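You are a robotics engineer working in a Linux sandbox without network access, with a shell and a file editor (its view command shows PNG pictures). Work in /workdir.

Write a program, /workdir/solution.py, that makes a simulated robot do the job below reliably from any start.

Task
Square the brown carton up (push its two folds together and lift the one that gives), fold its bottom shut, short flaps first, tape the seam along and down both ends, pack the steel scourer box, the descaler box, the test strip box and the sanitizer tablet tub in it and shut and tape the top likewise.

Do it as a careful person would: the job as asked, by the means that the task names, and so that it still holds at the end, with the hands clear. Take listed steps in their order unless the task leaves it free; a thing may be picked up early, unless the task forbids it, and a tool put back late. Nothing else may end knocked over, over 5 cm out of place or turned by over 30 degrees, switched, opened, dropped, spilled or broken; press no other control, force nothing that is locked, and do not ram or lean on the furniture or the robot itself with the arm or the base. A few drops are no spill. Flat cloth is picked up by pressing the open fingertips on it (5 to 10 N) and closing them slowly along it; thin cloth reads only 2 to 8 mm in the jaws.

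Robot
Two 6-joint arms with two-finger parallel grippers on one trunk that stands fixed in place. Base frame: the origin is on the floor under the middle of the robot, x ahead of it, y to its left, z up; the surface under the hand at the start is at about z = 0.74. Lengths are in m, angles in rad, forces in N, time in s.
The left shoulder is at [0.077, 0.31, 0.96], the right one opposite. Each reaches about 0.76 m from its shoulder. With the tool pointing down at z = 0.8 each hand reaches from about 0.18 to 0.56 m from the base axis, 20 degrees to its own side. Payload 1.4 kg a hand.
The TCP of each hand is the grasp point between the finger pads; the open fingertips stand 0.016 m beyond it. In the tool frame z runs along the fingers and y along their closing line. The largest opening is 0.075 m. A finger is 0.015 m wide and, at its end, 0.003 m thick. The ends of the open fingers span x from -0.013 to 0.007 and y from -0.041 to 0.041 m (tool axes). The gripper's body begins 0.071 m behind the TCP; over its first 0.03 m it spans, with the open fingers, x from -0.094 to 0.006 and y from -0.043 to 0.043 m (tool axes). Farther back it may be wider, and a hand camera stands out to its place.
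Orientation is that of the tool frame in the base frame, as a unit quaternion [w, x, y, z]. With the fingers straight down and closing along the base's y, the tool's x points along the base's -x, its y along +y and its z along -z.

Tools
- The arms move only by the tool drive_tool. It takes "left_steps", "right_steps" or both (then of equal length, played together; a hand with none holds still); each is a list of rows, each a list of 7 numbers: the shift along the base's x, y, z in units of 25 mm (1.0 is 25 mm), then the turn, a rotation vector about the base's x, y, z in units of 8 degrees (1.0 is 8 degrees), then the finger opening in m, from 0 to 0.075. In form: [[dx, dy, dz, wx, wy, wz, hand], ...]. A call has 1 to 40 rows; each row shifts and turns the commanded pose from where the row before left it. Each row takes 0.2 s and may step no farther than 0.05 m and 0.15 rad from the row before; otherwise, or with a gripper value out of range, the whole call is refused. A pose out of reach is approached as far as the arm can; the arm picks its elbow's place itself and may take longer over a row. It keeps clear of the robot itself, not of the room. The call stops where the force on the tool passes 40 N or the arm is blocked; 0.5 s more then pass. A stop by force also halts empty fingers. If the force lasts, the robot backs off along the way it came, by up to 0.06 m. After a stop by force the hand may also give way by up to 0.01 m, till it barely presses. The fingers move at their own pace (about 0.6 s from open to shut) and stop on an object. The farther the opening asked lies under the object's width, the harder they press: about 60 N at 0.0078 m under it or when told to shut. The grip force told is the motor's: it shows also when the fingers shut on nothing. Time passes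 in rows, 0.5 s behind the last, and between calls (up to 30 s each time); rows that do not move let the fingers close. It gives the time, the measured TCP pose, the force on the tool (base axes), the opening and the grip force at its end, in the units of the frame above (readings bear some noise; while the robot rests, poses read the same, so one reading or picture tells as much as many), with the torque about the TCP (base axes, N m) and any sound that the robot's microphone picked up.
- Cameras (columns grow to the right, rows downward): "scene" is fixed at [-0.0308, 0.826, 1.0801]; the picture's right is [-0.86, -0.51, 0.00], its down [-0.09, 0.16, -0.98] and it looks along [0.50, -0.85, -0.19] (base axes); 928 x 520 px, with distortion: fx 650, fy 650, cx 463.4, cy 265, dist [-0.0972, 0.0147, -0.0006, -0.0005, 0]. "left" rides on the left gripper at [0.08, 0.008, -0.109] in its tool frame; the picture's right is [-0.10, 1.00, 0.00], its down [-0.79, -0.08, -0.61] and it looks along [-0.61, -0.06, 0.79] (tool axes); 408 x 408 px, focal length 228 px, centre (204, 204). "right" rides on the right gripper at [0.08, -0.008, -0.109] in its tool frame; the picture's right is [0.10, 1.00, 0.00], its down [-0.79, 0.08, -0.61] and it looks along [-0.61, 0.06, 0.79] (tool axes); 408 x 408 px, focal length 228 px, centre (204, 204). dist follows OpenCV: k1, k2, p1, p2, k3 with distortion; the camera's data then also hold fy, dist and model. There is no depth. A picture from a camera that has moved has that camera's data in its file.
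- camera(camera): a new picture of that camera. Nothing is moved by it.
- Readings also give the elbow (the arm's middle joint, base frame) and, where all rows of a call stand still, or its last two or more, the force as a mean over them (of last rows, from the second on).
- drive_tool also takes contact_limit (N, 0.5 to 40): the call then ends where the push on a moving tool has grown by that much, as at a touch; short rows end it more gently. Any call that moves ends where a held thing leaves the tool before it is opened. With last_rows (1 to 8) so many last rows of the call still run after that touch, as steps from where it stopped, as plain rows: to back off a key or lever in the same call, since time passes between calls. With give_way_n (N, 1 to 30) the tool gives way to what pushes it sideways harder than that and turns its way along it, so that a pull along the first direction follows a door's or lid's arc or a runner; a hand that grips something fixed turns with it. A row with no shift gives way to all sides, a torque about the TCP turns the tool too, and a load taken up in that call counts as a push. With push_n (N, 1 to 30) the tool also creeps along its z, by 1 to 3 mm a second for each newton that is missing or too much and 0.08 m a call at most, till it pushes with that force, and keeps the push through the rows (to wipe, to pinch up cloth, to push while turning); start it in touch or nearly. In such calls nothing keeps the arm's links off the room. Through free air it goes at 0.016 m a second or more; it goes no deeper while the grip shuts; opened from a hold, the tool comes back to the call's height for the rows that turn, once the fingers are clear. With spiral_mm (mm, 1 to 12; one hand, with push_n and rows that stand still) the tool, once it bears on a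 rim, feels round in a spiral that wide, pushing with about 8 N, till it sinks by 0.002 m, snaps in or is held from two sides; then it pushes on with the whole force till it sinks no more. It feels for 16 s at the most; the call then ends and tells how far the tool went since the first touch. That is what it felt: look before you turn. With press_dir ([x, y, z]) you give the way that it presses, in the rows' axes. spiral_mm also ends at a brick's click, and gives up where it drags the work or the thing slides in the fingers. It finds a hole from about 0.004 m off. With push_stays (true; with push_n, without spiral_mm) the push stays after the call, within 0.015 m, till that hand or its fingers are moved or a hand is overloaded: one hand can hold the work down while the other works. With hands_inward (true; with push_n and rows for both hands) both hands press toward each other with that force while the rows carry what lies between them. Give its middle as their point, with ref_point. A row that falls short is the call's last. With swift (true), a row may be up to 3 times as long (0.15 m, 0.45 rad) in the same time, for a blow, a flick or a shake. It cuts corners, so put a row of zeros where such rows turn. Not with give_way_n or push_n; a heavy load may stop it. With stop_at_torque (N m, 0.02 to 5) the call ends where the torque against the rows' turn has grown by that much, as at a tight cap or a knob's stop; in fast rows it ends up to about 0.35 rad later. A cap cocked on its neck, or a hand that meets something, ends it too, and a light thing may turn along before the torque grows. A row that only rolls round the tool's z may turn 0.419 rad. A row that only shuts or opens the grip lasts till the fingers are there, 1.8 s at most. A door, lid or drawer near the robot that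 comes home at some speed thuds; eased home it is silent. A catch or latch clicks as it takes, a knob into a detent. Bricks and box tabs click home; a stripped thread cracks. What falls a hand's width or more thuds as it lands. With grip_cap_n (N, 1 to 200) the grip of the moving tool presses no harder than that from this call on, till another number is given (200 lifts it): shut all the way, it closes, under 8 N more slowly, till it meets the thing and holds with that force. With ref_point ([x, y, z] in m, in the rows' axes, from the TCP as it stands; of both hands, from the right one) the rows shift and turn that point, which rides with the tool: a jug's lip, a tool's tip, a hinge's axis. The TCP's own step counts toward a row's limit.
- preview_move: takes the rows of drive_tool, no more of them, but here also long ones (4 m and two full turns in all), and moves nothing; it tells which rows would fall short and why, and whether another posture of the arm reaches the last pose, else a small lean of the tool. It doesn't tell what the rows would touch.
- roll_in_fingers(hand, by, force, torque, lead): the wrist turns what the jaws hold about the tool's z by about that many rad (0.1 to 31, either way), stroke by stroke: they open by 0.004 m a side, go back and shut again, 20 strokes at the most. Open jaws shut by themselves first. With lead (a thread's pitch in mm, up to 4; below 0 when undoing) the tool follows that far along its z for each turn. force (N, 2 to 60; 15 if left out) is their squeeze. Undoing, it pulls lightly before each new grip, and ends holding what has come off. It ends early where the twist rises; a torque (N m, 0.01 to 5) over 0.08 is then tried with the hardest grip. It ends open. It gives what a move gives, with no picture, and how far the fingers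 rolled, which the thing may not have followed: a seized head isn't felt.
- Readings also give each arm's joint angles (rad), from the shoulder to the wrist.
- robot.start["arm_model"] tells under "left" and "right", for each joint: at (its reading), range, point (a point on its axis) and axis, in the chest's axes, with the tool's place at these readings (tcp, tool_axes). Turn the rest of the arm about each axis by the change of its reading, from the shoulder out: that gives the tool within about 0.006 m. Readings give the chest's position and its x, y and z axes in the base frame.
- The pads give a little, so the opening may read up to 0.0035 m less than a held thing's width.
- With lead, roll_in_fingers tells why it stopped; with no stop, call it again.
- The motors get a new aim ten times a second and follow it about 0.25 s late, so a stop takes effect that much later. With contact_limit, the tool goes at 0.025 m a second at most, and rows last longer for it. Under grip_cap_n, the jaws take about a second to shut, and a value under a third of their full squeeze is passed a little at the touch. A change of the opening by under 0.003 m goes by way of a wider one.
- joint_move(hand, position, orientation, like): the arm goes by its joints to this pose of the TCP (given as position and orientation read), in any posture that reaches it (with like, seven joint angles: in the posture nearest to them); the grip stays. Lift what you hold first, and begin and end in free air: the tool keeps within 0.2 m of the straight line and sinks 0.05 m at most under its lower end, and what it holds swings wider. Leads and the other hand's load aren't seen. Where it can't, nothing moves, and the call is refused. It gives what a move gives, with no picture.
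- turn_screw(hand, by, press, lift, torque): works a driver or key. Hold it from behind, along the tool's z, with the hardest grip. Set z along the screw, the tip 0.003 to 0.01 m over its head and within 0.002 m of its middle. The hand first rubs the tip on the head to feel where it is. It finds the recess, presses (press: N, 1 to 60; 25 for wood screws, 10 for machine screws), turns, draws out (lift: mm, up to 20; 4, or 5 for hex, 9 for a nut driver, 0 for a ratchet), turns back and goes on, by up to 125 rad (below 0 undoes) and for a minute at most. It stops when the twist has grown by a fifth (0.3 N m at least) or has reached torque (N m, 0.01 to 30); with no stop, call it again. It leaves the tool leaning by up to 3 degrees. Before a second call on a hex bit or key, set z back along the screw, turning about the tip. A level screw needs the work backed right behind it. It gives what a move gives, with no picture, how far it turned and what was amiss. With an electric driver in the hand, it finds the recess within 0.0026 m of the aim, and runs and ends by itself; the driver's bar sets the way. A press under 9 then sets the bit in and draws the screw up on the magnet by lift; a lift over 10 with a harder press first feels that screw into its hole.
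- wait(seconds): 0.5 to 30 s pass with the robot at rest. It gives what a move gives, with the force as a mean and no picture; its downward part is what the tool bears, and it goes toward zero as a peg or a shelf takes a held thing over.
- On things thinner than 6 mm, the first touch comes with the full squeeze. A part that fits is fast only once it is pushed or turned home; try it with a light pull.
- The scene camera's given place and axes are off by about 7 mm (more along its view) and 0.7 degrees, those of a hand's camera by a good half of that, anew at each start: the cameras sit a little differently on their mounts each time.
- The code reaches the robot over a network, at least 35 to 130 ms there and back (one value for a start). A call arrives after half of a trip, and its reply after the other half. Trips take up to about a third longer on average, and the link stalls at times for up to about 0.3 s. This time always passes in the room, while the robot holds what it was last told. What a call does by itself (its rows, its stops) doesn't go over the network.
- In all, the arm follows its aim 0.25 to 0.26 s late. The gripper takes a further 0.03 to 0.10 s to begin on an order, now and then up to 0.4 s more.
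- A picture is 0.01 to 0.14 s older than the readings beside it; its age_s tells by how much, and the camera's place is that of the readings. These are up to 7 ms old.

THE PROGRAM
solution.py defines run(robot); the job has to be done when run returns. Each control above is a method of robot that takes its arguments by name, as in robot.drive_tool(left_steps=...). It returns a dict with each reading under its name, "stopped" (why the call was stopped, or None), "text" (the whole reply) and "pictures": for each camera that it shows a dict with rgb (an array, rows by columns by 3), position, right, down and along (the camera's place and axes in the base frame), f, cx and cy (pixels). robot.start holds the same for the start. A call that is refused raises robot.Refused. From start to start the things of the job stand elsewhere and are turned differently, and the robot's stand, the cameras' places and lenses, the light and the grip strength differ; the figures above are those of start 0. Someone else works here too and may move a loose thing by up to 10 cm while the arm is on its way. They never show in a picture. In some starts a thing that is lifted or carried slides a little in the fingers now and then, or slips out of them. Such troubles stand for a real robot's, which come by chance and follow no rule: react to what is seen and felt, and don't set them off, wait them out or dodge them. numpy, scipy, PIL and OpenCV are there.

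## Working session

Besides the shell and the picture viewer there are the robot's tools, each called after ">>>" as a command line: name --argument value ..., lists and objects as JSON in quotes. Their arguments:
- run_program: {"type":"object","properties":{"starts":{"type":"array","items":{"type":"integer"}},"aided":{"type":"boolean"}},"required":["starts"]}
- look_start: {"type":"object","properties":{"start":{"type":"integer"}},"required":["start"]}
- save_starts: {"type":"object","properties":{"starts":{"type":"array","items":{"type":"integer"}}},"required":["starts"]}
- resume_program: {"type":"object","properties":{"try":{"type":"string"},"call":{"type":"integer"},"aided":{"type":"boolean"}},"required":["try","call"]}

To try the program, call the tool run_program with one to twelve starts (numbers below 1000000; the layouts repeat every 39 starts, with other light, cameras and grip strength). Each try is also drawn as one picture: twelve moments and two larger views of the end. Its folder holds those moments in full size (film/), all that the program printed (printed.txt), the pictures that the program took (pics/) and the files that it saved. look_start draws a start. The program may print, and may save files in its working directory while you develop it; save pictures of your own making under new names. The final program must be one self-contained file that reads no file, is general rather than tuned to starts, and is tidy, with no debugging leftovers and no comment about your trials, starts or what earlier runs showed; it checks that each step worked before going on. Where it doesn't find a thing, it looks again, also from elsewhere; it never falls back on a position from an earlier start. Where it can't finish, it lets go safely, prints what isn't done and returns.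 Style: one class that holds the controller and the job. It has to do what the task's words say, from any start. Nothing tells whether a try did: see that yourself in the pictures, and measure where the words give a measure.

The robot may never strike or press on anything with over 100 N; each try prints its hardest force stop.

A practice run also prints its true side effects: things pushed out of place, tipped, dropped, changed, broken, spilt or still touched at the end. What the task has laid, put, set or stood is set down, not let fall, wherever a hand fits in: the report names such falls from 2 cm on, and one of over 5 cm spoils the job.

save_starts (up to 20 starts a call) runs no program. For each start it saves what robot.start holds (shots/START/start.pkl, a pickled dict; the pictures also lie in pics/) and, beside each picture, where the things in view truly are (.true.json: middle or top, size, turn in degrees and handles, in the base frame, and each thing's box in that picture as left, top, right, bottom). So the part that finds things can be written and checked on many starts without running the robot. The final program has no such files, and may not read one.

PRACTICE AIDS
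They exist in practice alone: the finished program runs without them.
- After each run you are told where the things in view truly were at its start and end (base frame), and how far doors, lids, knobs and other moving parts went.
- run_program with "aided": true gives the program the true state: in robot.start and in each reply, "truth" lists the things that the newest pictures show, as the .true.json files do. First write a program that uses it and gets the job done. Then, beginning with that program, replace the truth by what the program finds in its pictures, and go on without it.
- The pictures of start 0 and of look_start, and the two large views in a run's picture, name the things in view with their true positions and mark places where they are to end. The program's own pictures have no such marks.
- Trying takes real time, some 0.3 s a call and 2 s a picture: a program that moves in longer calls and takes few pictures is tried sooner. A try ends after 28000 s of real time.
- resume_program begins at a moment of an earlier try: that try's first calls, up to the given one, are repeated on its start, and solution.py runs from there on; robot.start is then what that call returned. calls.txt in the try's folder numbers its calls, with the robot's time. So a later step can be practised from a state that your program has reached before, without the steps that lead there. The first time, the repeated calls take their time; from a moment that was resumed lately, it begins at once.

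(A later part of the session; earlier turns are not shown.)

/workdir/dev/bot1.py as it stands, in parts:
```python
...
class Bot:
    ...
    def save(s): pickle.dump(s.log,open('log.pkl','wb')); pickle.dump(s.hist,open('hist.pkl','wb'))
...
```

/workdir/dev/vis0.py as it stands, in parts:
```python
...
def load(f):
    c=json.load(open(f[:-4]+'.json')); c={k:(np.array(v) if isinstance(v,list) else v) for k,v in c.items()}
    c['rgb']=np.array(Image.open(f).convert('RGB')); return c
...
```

View /workdir/tmp/a.png

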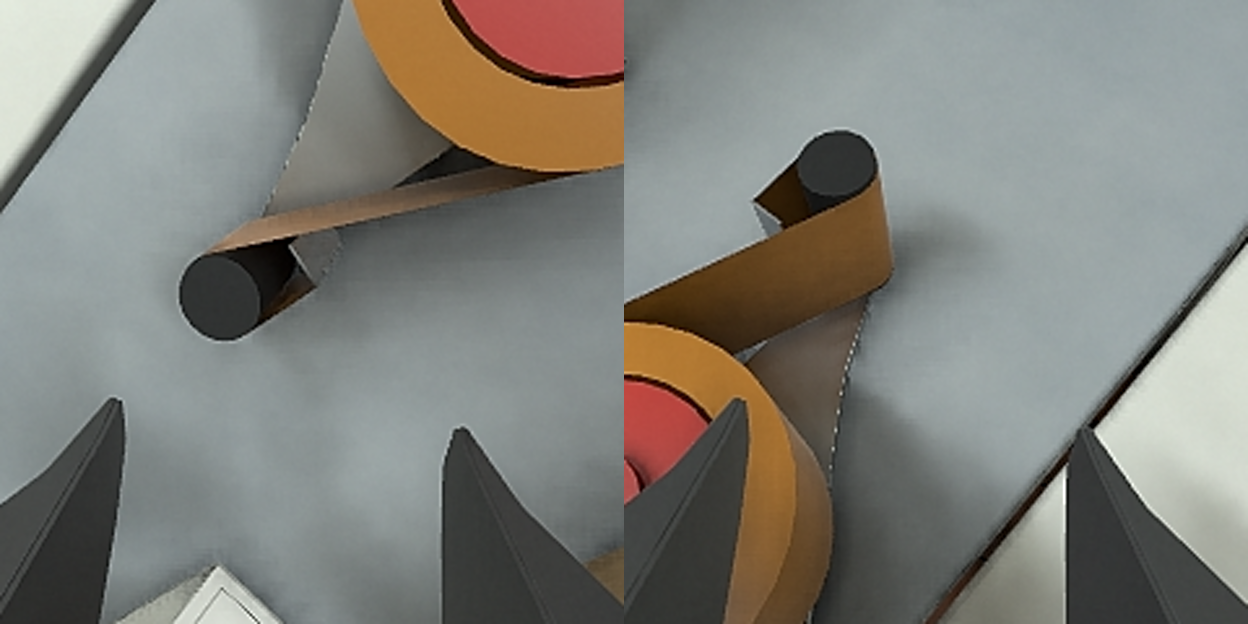

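View /workdir/runs/031_start8/film.png

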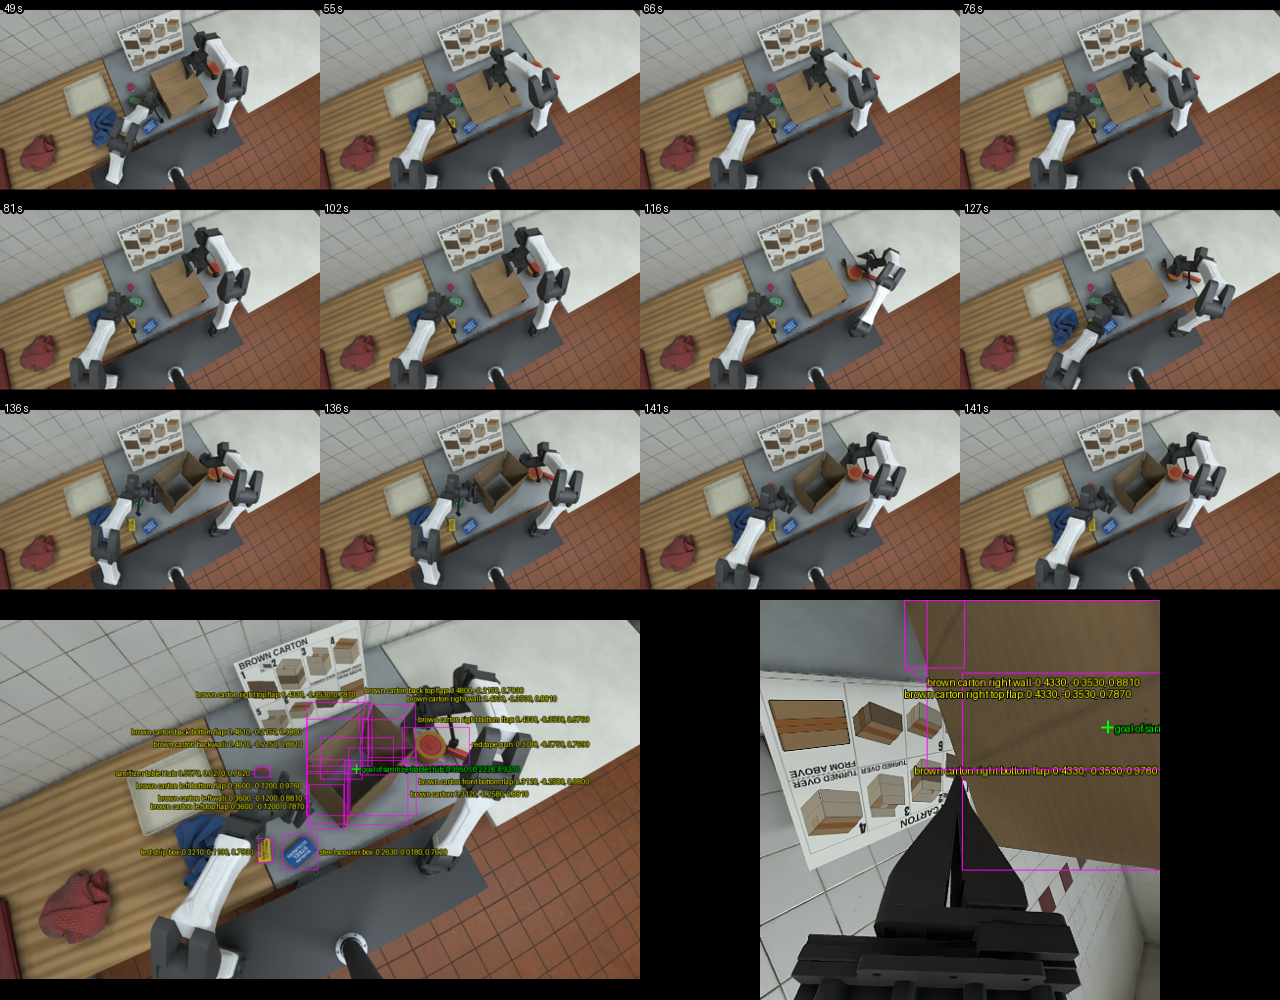

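```bash
cd /workdir; python3 - <<'E'
import pickle,numpy as np,sys
sys.path.insert(0,'dev'); from vis0 import *
L=pickle.load(open('tmp/lay.pkl','rb')); ims=[]
ref=np.array(L[8]['blue tea towel']['own_corners'])[:,:2]
for s in range(39):
    x=L[s]; t=x.get('blue tea towel'); out=f"{s:2d} m {x['m'][0]:.2f} {x['m'][1]:.2f} {x['yaw']:4.0f}"
    if t:
        P=np.array(t['own_corners'])[:,:2]; a=P-P.mean(0); b=ref-ref.mean(0); th=np.arctan2((b[:,0]*a[:,1]-b[:,1]*a[:,0]).sum(),(a*b).sum()); R=np.array([[np.cos(th),-np.sin(th)],[np.sin(th),np.cos(th)]])
        res=np.abs(b@R.T-a).max(); o=P.mean(0)-R@ref.mean(0); mw=R.T@(np.array(x['m'][:2])-o)
        out+=f" | stand {o[0]:.2f} {o[1]:.2f} {np.degrees(th):3.0f} r{res*1e3:2.0f} | w {mw[0]:.2f} {mw[1]:.2f} {x['yaw']-np.degrees(th):4.0f}"
    g=x.get('red tape gun'); 
    if g: out+=f" g {g['centre'][0]:.2f} {g['centre'][1]:.2f} {g['yaw']:3.0f}"
    print(out)
    if s in (0,1,5,6,12,14,20,22,25,27,32,35):
        im=load(f'shots/{s}/pics/000_scene.png')['rgb'][120:440,200:760].copy(); cv2.putText(im,str(s),(5,25),0,1,(255,255,0),2); ims.append(cv2.resize(im,None,fx=.75,fy=.75,interpolation=cv2.INTER_AREA))
Image.fromarray(np.vstack([np.hstack(ims[i:i+3]) for i in range(0,12,3)])).save('tmp/a.png')
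E
```

```text
 0 m 0.49 -0.20  -90 | stand 0.10 0.05   0 r 0 | w 0.39 -0.25  -90
 1 m 0.37 -0.21  -77 | stand 0.00 0.05  -0 r 0 | w 0.37 -0.26  -77 g 0.40 -0.48   1
 2 m 0.36 -0.25  -89 | stand -0.05 0.00  -0 r 0 | w 0.41 -0.25  -89
 3 m 0.34 -0.25  -90 | stand -0.05 0.00  -0 r 0 | w 0.39 -0.25  -90 g 0.35 -0.54   0
 4 m 0.35 -0.23  -75 | stand 0.00 0.05  -0 r 0 | w 0.35 -0.28  -75
 5 m 0.46 -0.07 -111 | stand 0.10 0.15   0 r 1 | w 0.36 -0.22 -111
 6 m 0.50 -0.26 -101 | stand 0.05 -0.05   0 r 0 | w 0.45 -0.21 -101
 7 m 0.47 -0.15  -73 | stand 0.05 0.05   0 r 0 | w 0.42 -0.20  -73
 8 m 0.39 -0.25  -90 | stand 0.00 0.00   0 r 0 | w 0.39 -0.25  -90 g 0.40 -0.54   0
 9 m 0.47 -0.21  -93 | stand 0.05 0.05   0 r 0 | w 0.42 -0.26  -93
10 m 0.40 -0.26  -77 | stand 0.00 0.00   0 r 0 | w 0.40 -0.26  -77 g 0.42 -0.53   8
11 m 0.47 -0.15  -95 | stand 0.10 0.10   0 r 1 | w 0.37 -0.25  -95
12 m 0.52 0.21  -42 | stand 0.07 0.14  45 r 1 | w 0.36 -0.26  -87
13 m 0.38 -0.27  -74 | stand 0.05 0.00   0 r 0 | w 0.33 -0.27  -74 g 0.52 -0.52  -8
14 m 0.31 -0.28 -112 | stand -0.05 0.00  -0 r 0 | w 0.36 -0.28 -112 g 0.38 -0.53  -7
15 m 0.40 -0.16  -78 | stand 0.05 0.10   0 r 1 | w 0.35 -0.26  -78
16 m 0.48 -0.17  -83 | stand 0.00 0.05  -0 r 0 | w 0.48 -0.22  -83 g 0.47 -0.45   5
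17 m 0.34 -0.20  -90 | stand -0.05 0.05  -0 r 0 | w 0.39 -0.25  -90 g 0.35 -0.49   0
18 m 0.44 -0.20  -90 | stand 0.05 0.05   0 r 0 | w 0.39 -0.25  -90
19 m 0.44 -0.15  -70
20 m 0.49 -0.21 -123 | stand 0.05 0.05   0 r 1 | w 0.44 -0.26 -123
21 m 0.43 -0.15  -76
22 m 0.29 -0.16  -77 | stand -0.05 0.10   0 r 1 | w 0.34 -0.26  -77
23 m 0.38 -0.22  -79 | stand 0.05 0.05   0 r 1 | w 0.33 -0.27  -79
24 m 0.37 -0.15  -88 | stand 0.00 0.10   0 r 1 | w 0.37 -0.25  -88 g 0.40 -0.42  -1
25 m 0.32 -0.09  -81 | stand 0.00 0.15   0 r 0 | w 0.32 -0.24  -81 g 0.41 -0.38  -3
26 m 0.39 -0.25  -90 | stand 0.00 0.00   0 r 0 | w 0.39 -0.25  -90
27 m 0.44 -0.30  -90 | stand 0.05 -0.05   0 r 0 | w 0.39 -0.25  -90 g 0.45 -0.59   0
28 m 0.36 -0.21 -111 | stand 0.00 0.05  -0 r 0 | w 0.36 -0.26 -111
29 m 0.50 -0.22 -124 | stand 0.10 0.05   0 r 0 | w 0.40 -0.27 -124
30 m 0.38 -0.16  -74 | stand 0.00 0.10   0 r 1 | w 0.37 -0.26  -74
31 m 0.37 -0.19  -71 | stand -0.05 0.05   0 r 1 | w 0.42 -0.24  -71
32 m 0.36 -0.23  -65 | stand 0.00 0.00   0 r 1 | w 0.36 -0.23  -65
33 m 0.39 -0.25  -90 | stand 0.00 0.00   0 r 0 | w 0.39 -0.25  -90 g 0.40 -0.54   0
34 m 0.44 -0.30  -90 | stand 0.05 -0.05   0 r 0 | w 0.39 -0.25  -90
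35 m 0.30 -0.19  -88
36 m 0.39 -0.23  -77 | stand 0.05 0.05   0 r 1 | w 0.34 -0.28  -77
37 m 0.44 -0.10  -66
38 m 0.46 -0.25  -96 | stand 0.00 0.00   0 r 0 | w 0.46 -0.25  -96
```

View /workdir/tmp/a.png

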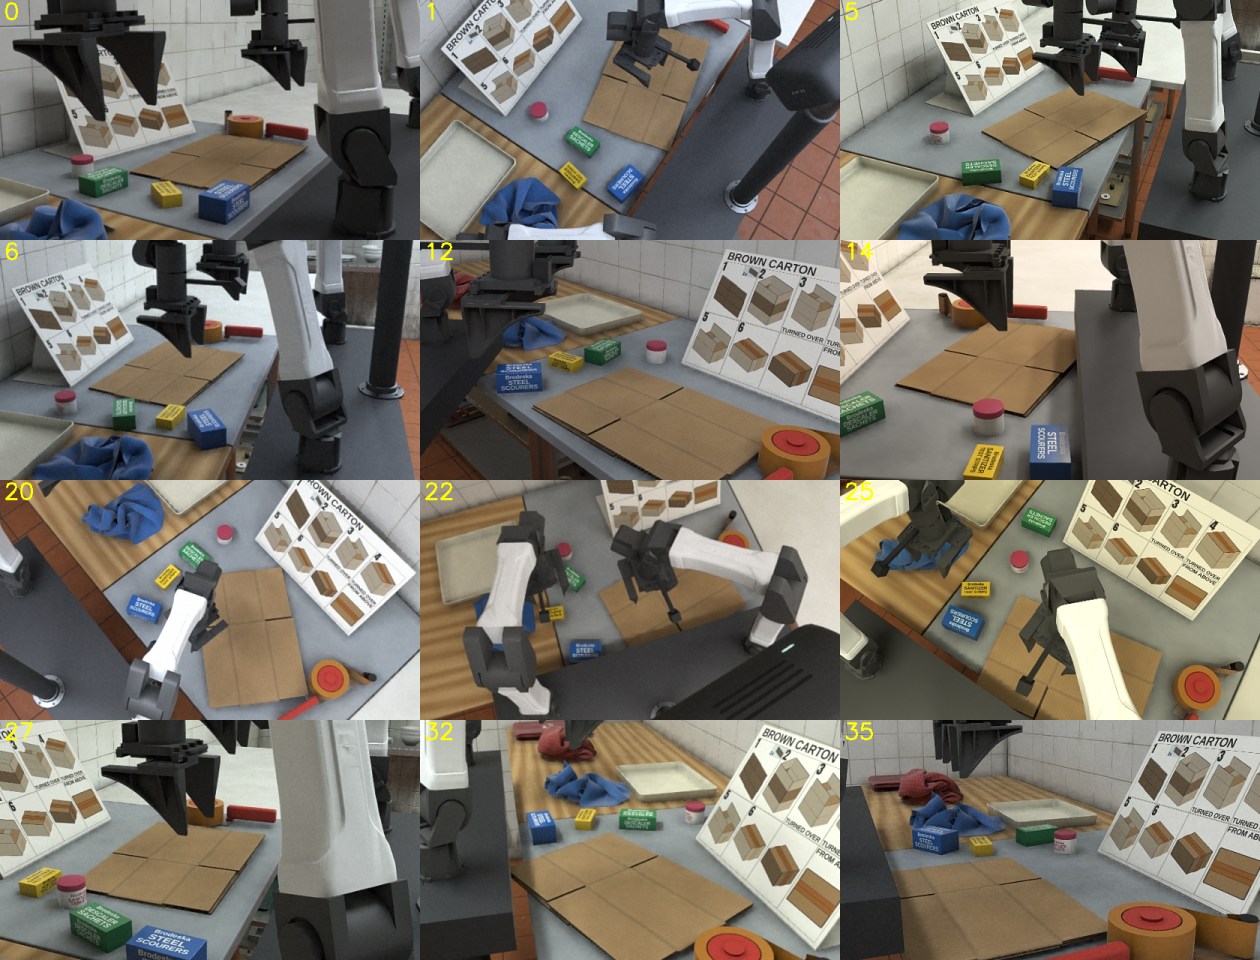

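```bash
cd /workdir && ls -la . src tmp dev runs
```

```text
.:
total 96
drwxr-xr-x 10 agent agent  4096 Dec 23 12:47 .
drwxr-xr-x 22 root  root   4096 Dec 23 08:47 ..
drwxr-xr-x  2 agent agent  4096 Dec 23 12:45 __pycache__
-rwxr-xr-x  1 agent agent   199 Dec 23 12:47 b.sh
drwxr-xr-x  2 agent agent  4096 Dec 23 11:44 dev
-rw-r--r--  1 agent agent  1771 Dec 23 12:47 dry.py
-rwxr-xr-x  1 agent agent    85 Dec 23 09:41 last.sh
-rwxr-xr-x  1 agent agent    55 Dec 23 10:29 mk.sh
-rw-r--r--  1 agent agent   776 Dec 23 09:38 mont.py
drwxr-xr-x  2 agent agent  4096 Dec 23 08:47 pics
drwxr-xr-x 34 agent agent  4096 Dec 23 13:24 runs
drwxr-xr-x 41 agent agent  4096 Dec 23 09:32 shots
-rw-r--r--  1 agent agent 25542 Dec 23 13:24 solution.py
drwxr-xr-x  2 agent agent  4096 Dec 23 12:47 src
drwxr-xr-x  3 agent agent  4096 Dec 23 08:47 start0
drwxr-xr-x  2 agent agent  4096 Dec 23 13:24 tmp

dev:
total 40
drwxr-xr-x  2 agent agent 4096 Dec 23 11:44 .
drwxr-xr-x 10 agent agent 4096 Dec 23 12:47 ..
-rw-r--r--  1 agent agent 2842 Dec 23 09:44 bot0.py
-rw-r--r--  1 agent agent 4679 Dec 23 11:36 bot1.py
-rw-r--r--  1 agent agent 2046 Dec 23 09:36 core0.py
-rw-r--r--  1 agent agent 2431 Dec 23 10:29 kin.py
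-rw-r--r--  1 agent agent 3629 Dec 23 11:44 sil.py
-rw-r--r--  1 agent agent 1579 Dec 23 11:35 truecam.py
-rw-r--r--  1 agent agent 1239 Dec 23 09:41 vis0.py

runs:
total 136
drwxr-xr-x 34 agent agent 4096 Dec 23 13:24 .
drwxr-xr-x 10 agent agent 4096 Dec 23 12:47 ..
drwxr-xr-x  3 agent agent 4096 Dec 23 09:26 002_start1
drwxr-xr-x  4 agent agent 4096 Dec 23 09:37 004_start8
drwxr-xr-x  4 agent agent 4096 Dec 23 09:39 005_start8
drwxr-xr-x  4 agent agent 4096 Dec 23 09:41 006_start8
drwxr-xr-x  4 agent agent 4096 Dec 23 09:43 007_start3
drwxr-xr-x  4 agent agent 4096 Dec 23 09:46 008_start8
drwxr-xr-x  4 agent agent 4096 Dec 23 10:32 009_start8
drwxr-xr-x  4 agent agent 4096 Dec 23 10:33 010_start8
drwxr-xr-x  4 agent agent 4096 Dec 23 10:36 011_start8
drwxr-xr-x  4 agent agent 4096 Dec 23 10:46 012_start8
drwxr-xr-x  4 agent agent 4096 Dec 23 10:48 013_start8
drwxr-xr-x  4 agent agent 4096 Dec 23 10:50 014_start8
drwxr-xr-x  4 agent agent 4096 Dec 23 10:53 015_start8
drwxr-xr-x  4 agent agent 4096 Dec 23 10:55 016_start8
drwxr-xr-x  4 agent agent 4096 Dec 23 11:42 017_start3
drwxr-xr-x  4 agent agent 4096 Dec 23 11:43 017_start5
drwxr-xr-x  4 agent agent 4096 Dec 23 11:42 017_start8
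drwxr-xr-x  4 agent agent 4096 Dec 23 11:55 018_start8
drwxr-xr-x  4 agent agent 4096 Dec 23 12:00 019_start8
drwxr-xr-x  4 agent agent 4096 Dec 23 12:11 020_start8
drwxr-xr-x  4 agent agent 4096 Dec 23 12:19 021_start8
drwxr-xr-x  4 agent agent 4096 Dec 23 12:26 022_start8
drwxr-xr-x  4 agent agent 4096 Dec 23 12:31 023_start8
drwxr-xr-x  4 agent agent 4096 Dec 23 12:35 024_start3
drwxr-xr-x  4 agent agent 4096 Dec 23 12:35 024_start8
drwxr-xr-x  4 agent agent 4096 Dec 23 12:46 025_start8
drwxr-xr-x  4 agent agent 4096 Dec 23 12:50 026_start8
drwxr-xr-x  4 agent agent 4096 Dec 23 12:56 027_start8
drwxr-xr-x  4 agent agent 4096 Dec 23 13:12 028_start8
drwxr-xr-x  4 agent agent 4096 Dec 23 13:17 029_start8
drwxr-xr-x  4 agent agent 4096 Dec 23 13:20 030_start8
drwxr-xr-x  4 agent agent 4096 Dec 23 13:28 031_start8

src:
total 40
drwxr-xr-x  2 agent agent  4096 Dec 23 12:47 .
drwxr-xr-x 10 agent agent  4096 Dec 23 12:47 ..
-rw-r--r--  1 agent agent 10024 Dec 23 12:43 a_head.py
-rw-r--r--  1 agent agent  6768 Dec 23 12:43 b_ctl.py
-rw-r--r--  1 agent agent  4315 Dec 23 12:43 c_see.py
-rw-r--r--  1 agent agent  2164 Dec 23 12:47 z_dev.py

tmp:
total 16704
drwxr-xr-x  2 agent agent    4096 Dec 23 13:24 .
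drwxr-xr-x 10 agent agent    4096 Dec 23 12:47 ..
-rw-r--r--  1 agent agent 1827228 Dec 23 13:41 a.png
-rw-r--r--  1 agent agent 2688930 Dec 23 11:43 b.png
-rw-r--r--  1 agent agent  904025 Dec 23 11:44 cal.pkl
-rw-r--r--  1 agent agent    1304 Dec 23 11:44 cal.py
-rw-r--r--  1 agent agent    1929 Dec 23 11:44 cal2.py
-rw-r--r--  1 agent agent    1291 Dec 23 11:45 cal3.py
-rw-r--r--  1 agent agent     823 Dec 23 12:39 cal4.py
-rw-r--r--  1 agent agent    1224 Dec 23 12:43 cal5.py
-rw-r--r--  1 agent agent  156709 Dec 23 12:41 cal6.pkl
-rw-r--r--  1 agent agent    3247 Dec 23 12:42 cal6.py
-rw-r--r--  1 agent agent 2448975 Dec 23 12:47 ck_gunturned.pkl
-rw-r--r--  1 agent agent    1862 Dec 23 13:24 common.py
-rw-r--r--  1 agent agent    1063 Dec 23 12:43 err.pkl
-rw-r--r--  1 agent agent     485 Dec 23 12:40 err8.pkl
-rw-r--r--  1 agent agent     733 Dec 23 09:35 k.py
-rw-r--r--  1 agent agent     606 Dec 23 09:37 k2.py
-rw-r--r--  1 agent agent  152329 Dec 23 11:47 lay.pkl
-rw-r--r--  1 agent agent  285314 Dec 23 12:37 left.png
-rw-r--r--  1 agent agent  266873 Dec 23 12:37 right.png
-rw-r--r--  1 agent agent    1249 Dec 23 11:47 s1.py
-rw-r--r--  1 agent agent     657 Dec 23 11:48 s2.py
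-rw-r--r--  1 agent agent    1177 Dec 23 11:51 s3.py
-rw-r--r--  1 agent agent 4293707 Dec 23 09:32 sc0.png
-rw-r--r--  1 agent agent 3972617 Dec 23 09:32 sc1.png
-rw-r--r--  1 agent agent     409 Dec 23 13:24 script.py
-rw-r--r--  1 agent agent     760 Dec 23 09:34 tab.py
-rw-r--r--  1 agent agent     386 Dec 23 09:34 tab2.py
-rw-r--r--  1 agent agent    2705 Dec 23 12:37 tips.py
-rw-r--r--  1 agent agent     409 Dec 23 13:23 x.py
```

```bash
cd /workdir && cat src/a_head.py src/b_ctl.py
```

```text
import itertools

import cv2
import numpy as np
from scipy.ndimage import map_coordinates
from scipy.optimize import least_squares
from scipy.spatial.transform import Rotation

SIDE = {'left': 1, 'right': -1}
TABLE = 0.74
UP = np.array([0, 0, 1.0])
DOWN = np.diag([-1.0, 1, -1])

# Arm: link frames, joint limits, joint stiffness (N m / rad) and the lag that friction causes (rad).
FLANGE = np.array([[0, 0, 1], [0, 1, 0], [-1, 0, 0.0]])
WRIST_TO_TCP = np.array([0.044, 0, 0.1663])
LOW = np.array([-2.5, -1.536, 0.035, -1.536, -1.536, -2.059])
HIGH = np.array([2.5, 2.059, 3.054, 1.536, 1.536, 2.059])
LEVER = np.array([0.45, 0.45, 0.35, 0.25, 0.18, 0.06])
STIFFNESS = np.array([80, 80, 80, 10, 10, 10.0])
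LAG = np.radians([0.22, 0.1, 0.62, 0.8, 0.8, 0.72])
OPEN = 0.075
TIP = np.array([0, 0, 0.016])

# Outlines of the open fingertips in the right hand's picture (px), and the points that they start from.
TIP_OUTLINES = (np.array([(-21, 25), (-3, 0), (0, 0), (2, 2), (3, 12), (1, 27)], float),
                np.array([(-7, 27), (-7, 11), (-3.5, 1.5), (-1, 0), (2, 0.5), (16, 25)], float))
TIP_POINTS = np.array([[0.0068, -0.0385, 0.0145], [0.0066, 0.0397, 0.0145]])
HAND_OUTLINE = np.array([(142, 165), (110, 195), (45, 243), (2, 300), (60, 408), (340, 408), (385, 298), (272, 176),
                         (252, 180), (252, 300), (205, 300), (195, 272), (143, 268), (151, 185)], float)

# Carton: inner length and width, height of the long walls, flap length, board thickness.
LENGTH, WIDTH, HEIGHT, FLAP, BOARD = 0.24, 0.17, 0.112, 0.086, 0.0035


def turn(vector):
    return Rotation.from_rotvec(np.asarray(vector, float)).as_matrix()


def turn_vector(matrix):
    return Rotation.from_matrix(matrix).as_rotvec()


def rx(a):
    c, s = np.cos(a), np.sin(a)
    return np.array([[1, 0, 0], [0, c, -s], [0, s, c]])


def ry(a):
    c, s = np.cos(a), np.sin(a)
    return np.array([[c, 0, s], [0, 1, 0], [-s, 0, c]])


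def rz(a):
    c, s = np.cos(a), np.sin(a)
    return np.array([[c, -s, 0], [s, c, 0], [0, 0, 1]])


def rad(degrees):
    return np.radians(degrees)


def unit(v):
    return np.asarray(v, float) / np.linalg.norm(v)


def heading(a):
    return np.array([np.cos(a), np.sin(a), 0])


def frame(z, x):
    """The orientation with this z axis whose x axis is nearest to the given one."""
    z = unit(z)
    x = unit(x - z * (z @ x))
    return np.c_[x, np.cross(z, x), z]


def arm_base(hand):
    return np.array([0.06, 0.3 * SIDE[hand], 0.96])


def forward(hand, a):
    """TCP position, tool orientation and the shoulder, elbow and two wrist points."""
    R = rz(a[0])
    shoulder = arm_base(hand) + 0.02 * R[:, 0]
    R = R @ ry(a[1])
    elbow = shoulder + 0.264 * R[:, 2]
    R = R @ ry(a[2] - np.pi / 2)
    pitch = elbow + R @ [0.245, 0, 0.06]
    R = R @ ry(a[3])
    wrist = pitch + 0.074 * R[:, 0]
    R = R @ rz(a[4]) @ rx(a[5]) @ FLANGE
    return wrist + R @ WRIST_TO_TCP, R, (shoulder, elbow, pitch, wrist)


def inverse(hand, p, R):
    """Joint angles for a TCP pose, or None if it is too far away."""
    wrist = p - R @ WRIST_TO_TCP - arm_base(hand)
    yaw = np.arctan2(wrist[1], wrist[0])
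    M = rz(-yaw) @ R @ FLANGE.T
    pitch = np.arctan2(-M[2, 0], M[0, 0])
    pitch += 2 * np.pi * (pitch < -np.pi / 2)
    r = np.hypot(*wrist[:2]) - 0.02 - 0.074 * np.cos(pitch)
    z = wrist[2] + 0.074 * np.sin(pitch)
    upper, fore = 0.264, np.hypot(0.245, 0.06)
    c = (r * r + z * z - upper ** 2 - fore ** 2) / (2 * upper * fore)
    if abs(c) > 1:
        return None
    bend = np.arccos(c)
    shoulder = np.arctan2(r, z) - np.arctan2(fore * np.sin(bend), upper + fore * np.cos(bend))
    elbow = bend + np.arctan2(0.06, 0.245)
    return np.array([yaw, shoulder, elbow, pitch - shoulder - elbow + np.pi / 2,
                     np.arcsin(np.clip(M[1, 0], -1, 1)), np.arctan2(-M[1, 2], M[1, 1])])


def jacobian(hand, a, at):
    """Velocity and turn rate of the tool point `at` for each joint."""
    p, R, (shoulder, elbow, pitch, wrist) = forward(hand, a)
    side = rz(a[0])[:, 1]
    swing = rz(a[0]) @ ry(a[1] + a[2] + a[3] - np.pi / 2)[:, 2]
    axes = np.array([UP, side, side, side, swing, R[:, 2]])
    pivots = np.array([arm_base(hand), shoulder, elbow, pitch, wrist, wrist])
    return np.c_[np.cross(axes, p + R @ at - pivots), axes].T


def friction(a):
    """How far each joint lags behind its command. The shoulder's friction grows with its load."""
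    reach = 0.264 * np.sin(a[1]) + 0.252 * np.sin(a[1] + a[2] - 0.24)
    return LAG + [0, rad(2.6) * abs(reach), 0, 0, 0, 0]


def slab(corner, a, b, c):
    """The eight corners of the block that three edges span."""
    return corner + np.array(list(itertools.product((0, 1.0), repeat=3))) @ np.array([a, b, c])


def carton_slabs(corner, bottom, top):
    """Walls and flaps about the carton's middle: x along the long walls, z from bottom to top.

    `corner` is the angle between the walls, `bottom` and `top` how far the four flaps are folded in.
    """
    long, short = np.array([LENGTH, 0, 0]), WIDTH * heading(-corner)
    start, slabs = -(long + short) / 2, []
    for k, side in enumerate((long, short, -long, -short)):
        along = unit(side)
        out = np.cross(UP, along)
        half = HEIGHT / 2 - k % 2 * 0.004
        slabs.append(slab(start - half * UP, side, 2 * half * UP, BOARD * out))
        for end, fold in ((-UP, bottom[k]), (UP, top[k])):
            way, face = np.cos(fold) * end - np.sin(fold) * out, np.cos(fold) * out + np.sin(fold) * end
            hinge = start + half * end + BOARD / 2 * out + 0.003 * along
            slabs.append(slab(hinge - BOARD / 2 * face, side - 0.006 * along, FLAP * way, BOARD * face))
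        start = start + side
    return np.array(slabs)


def flat_slabs(x, y, yaw):
    """The flat carton on the table; `yaw` points from the fold that rests to the fold that gives."""
    axes = np.c_[heading(yaw), -UP, heading(yaw + np.pi / 2)]
    return carton_slabs(rad(2), np.zeros(4), np.zeros(4)) @ axes.T + [x, y, TABLE + 0.0067]


def project(view, points, eye=None):
    position, axes = eye or view['eye']
    q = (points - position) @ axes
    return q[..., :2] / np.maximum(q[..., 2:], 0.01) * view['f'] + [view['cx'], view['cy']]


def sample(image, pixels, **options):
    return map_coordinates(image, np.moveaxis(pixels[..., ::-1], -1, 0), **{'order': 1, 'mode': 'nearest', **options})


def brownness(rgb):
    rgb = rgb.astype(np.float32)
    return (rgb[..., 0] - rgb[..., 2]) / (rgb.mean(2) + 25)


def outline(view, slabs, eye=None, step=5):
    """Points on the silhouette of these blocks, as (block, corner, corner, fraction), and its normals."""
    height, width = view['rgb'].shape[:2]
    covered = np.zeros((2 * height, 2 * width), np.uint8)
    places, normals = [], []
    for k, corners in enumerate(np.clip(project(view, slabs, eye), -3000, 3000)):
        hull = cv2.convexHull(corners.astype(np.float32), returnPoints=False)[:, 0]
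        cv2.fillConvexPoly(covered, np.int32(np.round(corners[hull] * 32)), 1, 8, 4)
        for a, b in zip(hull, np.roll(hull, -1)):
            edge = corners[b] - corners[a]
            count = min(80, int(np.linalg.norm(edge) / step))
            places += [(k, a, b, (i + 0.5) / count) for i in range(count)]
            normals += [unit([edge[1], -edge[0]])] * count if count else []
    places, normals = np.reshape(places, (-1, 4)), np.reshape(normals, (-1, 2))
    pixels = project(view, on_edges(slabs, places), eye)
    keep = ((pixels > 3) & (pixels < [width - 4, height - 4])).all(1)
    for off in (0.8, 2.5):
        keep &= sample(covered, 2 * (pixels + off * normals), order=0) == 0
    return places[keep], normals[keep], pixels[keep]


def on_edges(slabs, places):
    k, a, b = places[:, :3].astype(int).T
    return slabs[k, a] + places[:, 3:] * (slabs[k, b] - slabs[k, a])


def find_edges(score, hidden, pixels, normals, reach):
    """How far along each normal the score drops from high to low, and whether it does."""
    steps = np.arange(-reach - 2, reach + 2.1, 0.5)
    line = pixels[:, None] + normals[:, None] * steps[:, None]
    value, blind = sample(score, line), sample(hidden, line, order=0, mode='constant', cval=1)
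    drop, steps = value[:, :-6] - value[:, 6:], steps[3:-3]
    drop[(blind[:, :-6] | blind[:, 6:] > 0) | (value[:, 6:] > 0.22)] = 0
    best = np.argmax(drop * np.exp(-0.5 * (steps / reach / 1.5) ** 2), 1)
    strength = drop[np.arange(len(best)), best]
    weight = np.clip(drop - strength[:, None] / 2, 0, None) * (np.abs(steps - steps[best][:, None]) <= 2.5)
    return (weight * steps).sum(1) / (weight.sum(1) + 1e-9), (strength > 0.25) & (np.abs(steps[best]) < reach)


def find_fingertips(view):
    """Pixels of the two open fingertips, or None where they do not stand out from what is behind them."""
    mirror = -SIDE[view['hand']]
    grey, found = view['rgb'].max(2).astype(np.float32)[:, ::mirror], []
    for shape, best in zip(TIP_OUTLINES, ((141, 171), (265, 181))):
        along = np.linspace(0, len(shape) - 1, 400)
        line = np.c_[[np.interp(along, range(len(shape)), c) for c in shape.T]].T
        arc = np.r_[0, np.cumsum(np.linalg.norm(np.diff(line, axis=0), axis=1))]
        line = line[np.searchsorted(arc, np.arange(0.5, arc[-1]))]
        normals = np.gradient(line, axis=0) @ [[0, -1], [1, 0]]
        normals /= np.linalg.norm(normals, axis=1, keepdims=True)
        for reach, step in ((22, 1), (1.2, 0.1)):
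            tries = np.stack(np.meshgrid(*[np.arange(-reach, reach + 0.01, step)] * 2), -1).reshape(-1, 1, 2) + best
            outer, inner = sample(grey, tries + line + normals), sample(grey, tries + line - normals)
            contrast = ((outer - inner) / (outer + inner + 20)).mean(1)
            best = tries[contrast.argmax(), 0]
        if contrast.max() < 0.2:
            return None
        found.append(best if mirror > 0 else [len(grey[0]) - 1 - best[0], best[1]])
    return np.array(found)


class Failed(Exception):
    """A step of the job did not work."""


class CartonJob:
    """Controller of both arms, perception and the steps of the job."""

    def __init__(self, robot):
        self.robot = robot
        self.reply = robot.start
        self.errors = {h: np.zeros(15) for h in SIDE}
        self.first_joints = {h: self.read_joints(h) for h in SIDE}
        self.opening = {h: OPEN for h in SIDE}
        self.payload = {h: (0.0, np.zeros(3)) for h in SIDE}
        self.command, self.aim, self.lag, self.wrench = {}, {}, {}, {}
        for hand in SIDE:
            self.forget_command(hand)

    # ------------------------------------------------------------------ arm control

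    def read_joints(self, hand):
        q, s = self.reply[hand + '_joint angles'], -SIDE[hand]
        return np.array([s * q[0], q[1], q[3], q[4], -s * (q[5] - np.pi / 2), s * q[6]])

    def place(self, hand, joints, at=(0, 0, 0), errors=None):
        """Where the tool point `at` truly is at these motor angles, and the tool's orientation."""
        errors = self.errors[hand] if errors is None else errors
        p, R, _ = forward(hand, joints + errors[:6])
        return p + R @ at + errors[6:9], R

    def pose(self, hand, at=(0, 0, 0)):
        return self.place(hand, self.read_joints(hand), at)

    def aimed(self, hand, at=(0, 0, 0)):
        return self.place(hand, self.aim[hand], at)

    def forget_command(self, hand):
        """After a stop the robot's command is where the hand stands."""
        w, x, y, z = self.reply[hand + '_orientation']
        self.command[hand] = np.array(self.reply[hand + '_position']), Rotation.from_quat([x, y, z, w]).as_matrix()
        self.aim[hand] = self.read_joints(hand)
        self.lag[hand], self.wrench[hand] = np.zeros(6), np.zeros(6)

    def solve(self, hand, p, R, at=(0, 0, 0)):
        """Motor angles that put the tool point `at` at this pose, and their distance from the limits."""
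        true = inverse(hand, np.asarray(p) - R @ at - self.errors[hand][6:9], R)
        if true is None:
            return None, -1.0
        a = true - self.errors[hand][:6]
        return a, min((a - LOW).min(), (HIGH - a).min(), a[2] - 0.35)

    def move(self, step=0.03, rows=1, **paths):
        """Drive one or both hands through waypoints, both in time with each other.

        A waypoint is a dict with any of p (place of the tool point `at`), R, w (opening) and F (force
        to exert there), or with q for motor angles; what is left out stays as it is.
        """
        paths = {h: path if isinstance(path, list) else [path] for h, path in paths.items()}
        now = {h: (self.aim[h], self.opening[h], self.wrench[h]) for h in paths}
        samples = {h: [] for h in paths}
        for k in range(max(map(len, paths.values()))):
            legs = {h: self.leg(h, now[h], path[k] if k < len(path) else {}, step) for h, path in paths.items()}
            count = max(rows, *(n for n, _ in legs.values()))
            for h, (_, along) in legs.items():
                samples[h] += [along((i + 1) / count) for i in range(count)]
                now[h] = samples[h][-1]
        return self.play(samples)

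    def leg(self, hand, start, to, step):
        """The number of rows that one leg of a path needs, and its state as a function of progress."""
        a0, opening, wrench0 = start
        at = np.asarray(to.get('at', (0, 0, 0)), float)
        p0, R0 = self.place(hand, a0, at)
        p1, R1 = np.asarray(to.get('p', p0), float), to.get('R', R0)
        spin = turn_vector(R1 @ R0.T)
        wrench1 = wrench0
        if 'F' in to:
            wrench1 = np.r_[to['F'], np.cross(R1 @ at, to['F'])]
        if 'q' in to:
            need = np.abs((to['q'] - a0) * [1.3, 1.3, 1.3, 1, 1, 0.8]).max() / min(0.1, 3 * step)
        else:
            need = max(np.linalg.norm(p1 - p0) / step, np.linalg.norm(spin) / min(0.1, 5 * step))

        def along(f):
            if 'q' in to:
                a = a0 + f * (to['q'] - a0)
            else:
                a, margin = self.solve(hand, p0 + f * (p1 - p0), turn(f * spin) @ R0, at)
                if margin < -0.03:
                    raise Failed(f'the {hand} arm cannot reach {np.round(p1, 3)}')
            return a, float(to.get('w', opening)), wrench0 + f * (wrench1 - wrench0)

        return int(np.ceil(need + np.linalg.norm(wrench1[:3] - wrench0[:3]) / 2.5 - 1e-6)), along

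    def play(self, samples):
        """Send the samples as rows. The command leads by what friction, payload and pressing take."""
        rows = {h: [] for h in samples}
        for step in zip(*samples.values()):
            targets = {}
            for hand, (a, opening, wrench) in zip(samples, step):
                change = a - self.aim[hand]
                wanted = np.sign(change) * friction(a) - self.lag[hand]
                self.lag[hand] += np.clip(wanted, -3 * np.abs(change), 3 * np.abs(change))
                self.aim[hand], self.opening[hand], self.wrench[hand] = a, opening, wrench
                weight, centre = self.payload[hand]
                torque = jacobian(hand, a, np.zeros(3)).T @ wrench + jacobian(hand, a, centre)[2] * weight
                lead = self.lag[hand] + torque / STIFFNESS
                p, R, _ = forward(hand, np.clip(a + lead, LOW + 0.01, HIGH - 0.01))
                targets[hand] = p - self.command[hand][0], turn_vector(R @ self.command[hand][1].T)
                self.command[hand] = p, R
            parts = int(max(max(np.linalg.norm(d) / 0.049, np.linalg.norm(t) / 0.148) for d, t in targets.values())) + 1
            for hand, (d, t) in targets.items():
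                rows[hand] += [[*(d / parts / 0.025).tolist(), *(t / parts / rad(8)).tolist(), self.opening[hand]]] * parts
        for k in range(0, max(map(len, rows.values())), 40):
            self.reply = self.robot.drive_tool(**{h + '_steps': r[k:k + 40] for h, r in rows.items()})
            if self.reply['stopped']:
                for hand in rows:
                    self.forget_command(hand)
                return False
        return True

    def settle(self, *hands, within=0.001, tries=5):
        """Take out what friction leaves of the position error of hands that touch nothing."""
        for _ in range(tries):
            off = [h for h in hands if np.linalg.norm(self.pose(h, TIP)[0] - self.aimed(h, TIP)[0]) > within]
            if not off:
                break
            for hand in off:
                error = self.aim[hand] - self.read_joints(hand)
                way = np.sign(error)
                lag = way * np.maximum(way * (self.lag[hand] + error), 0.75 * friction(self.aim[hand]))
                self.lag[hand] = np.where(np.abs(error) * LEVER > within / 2, np.clip(lag, -0.08, 0.08), self.lag[hand])
            self.move(**{hand: {} for hand in off})
```

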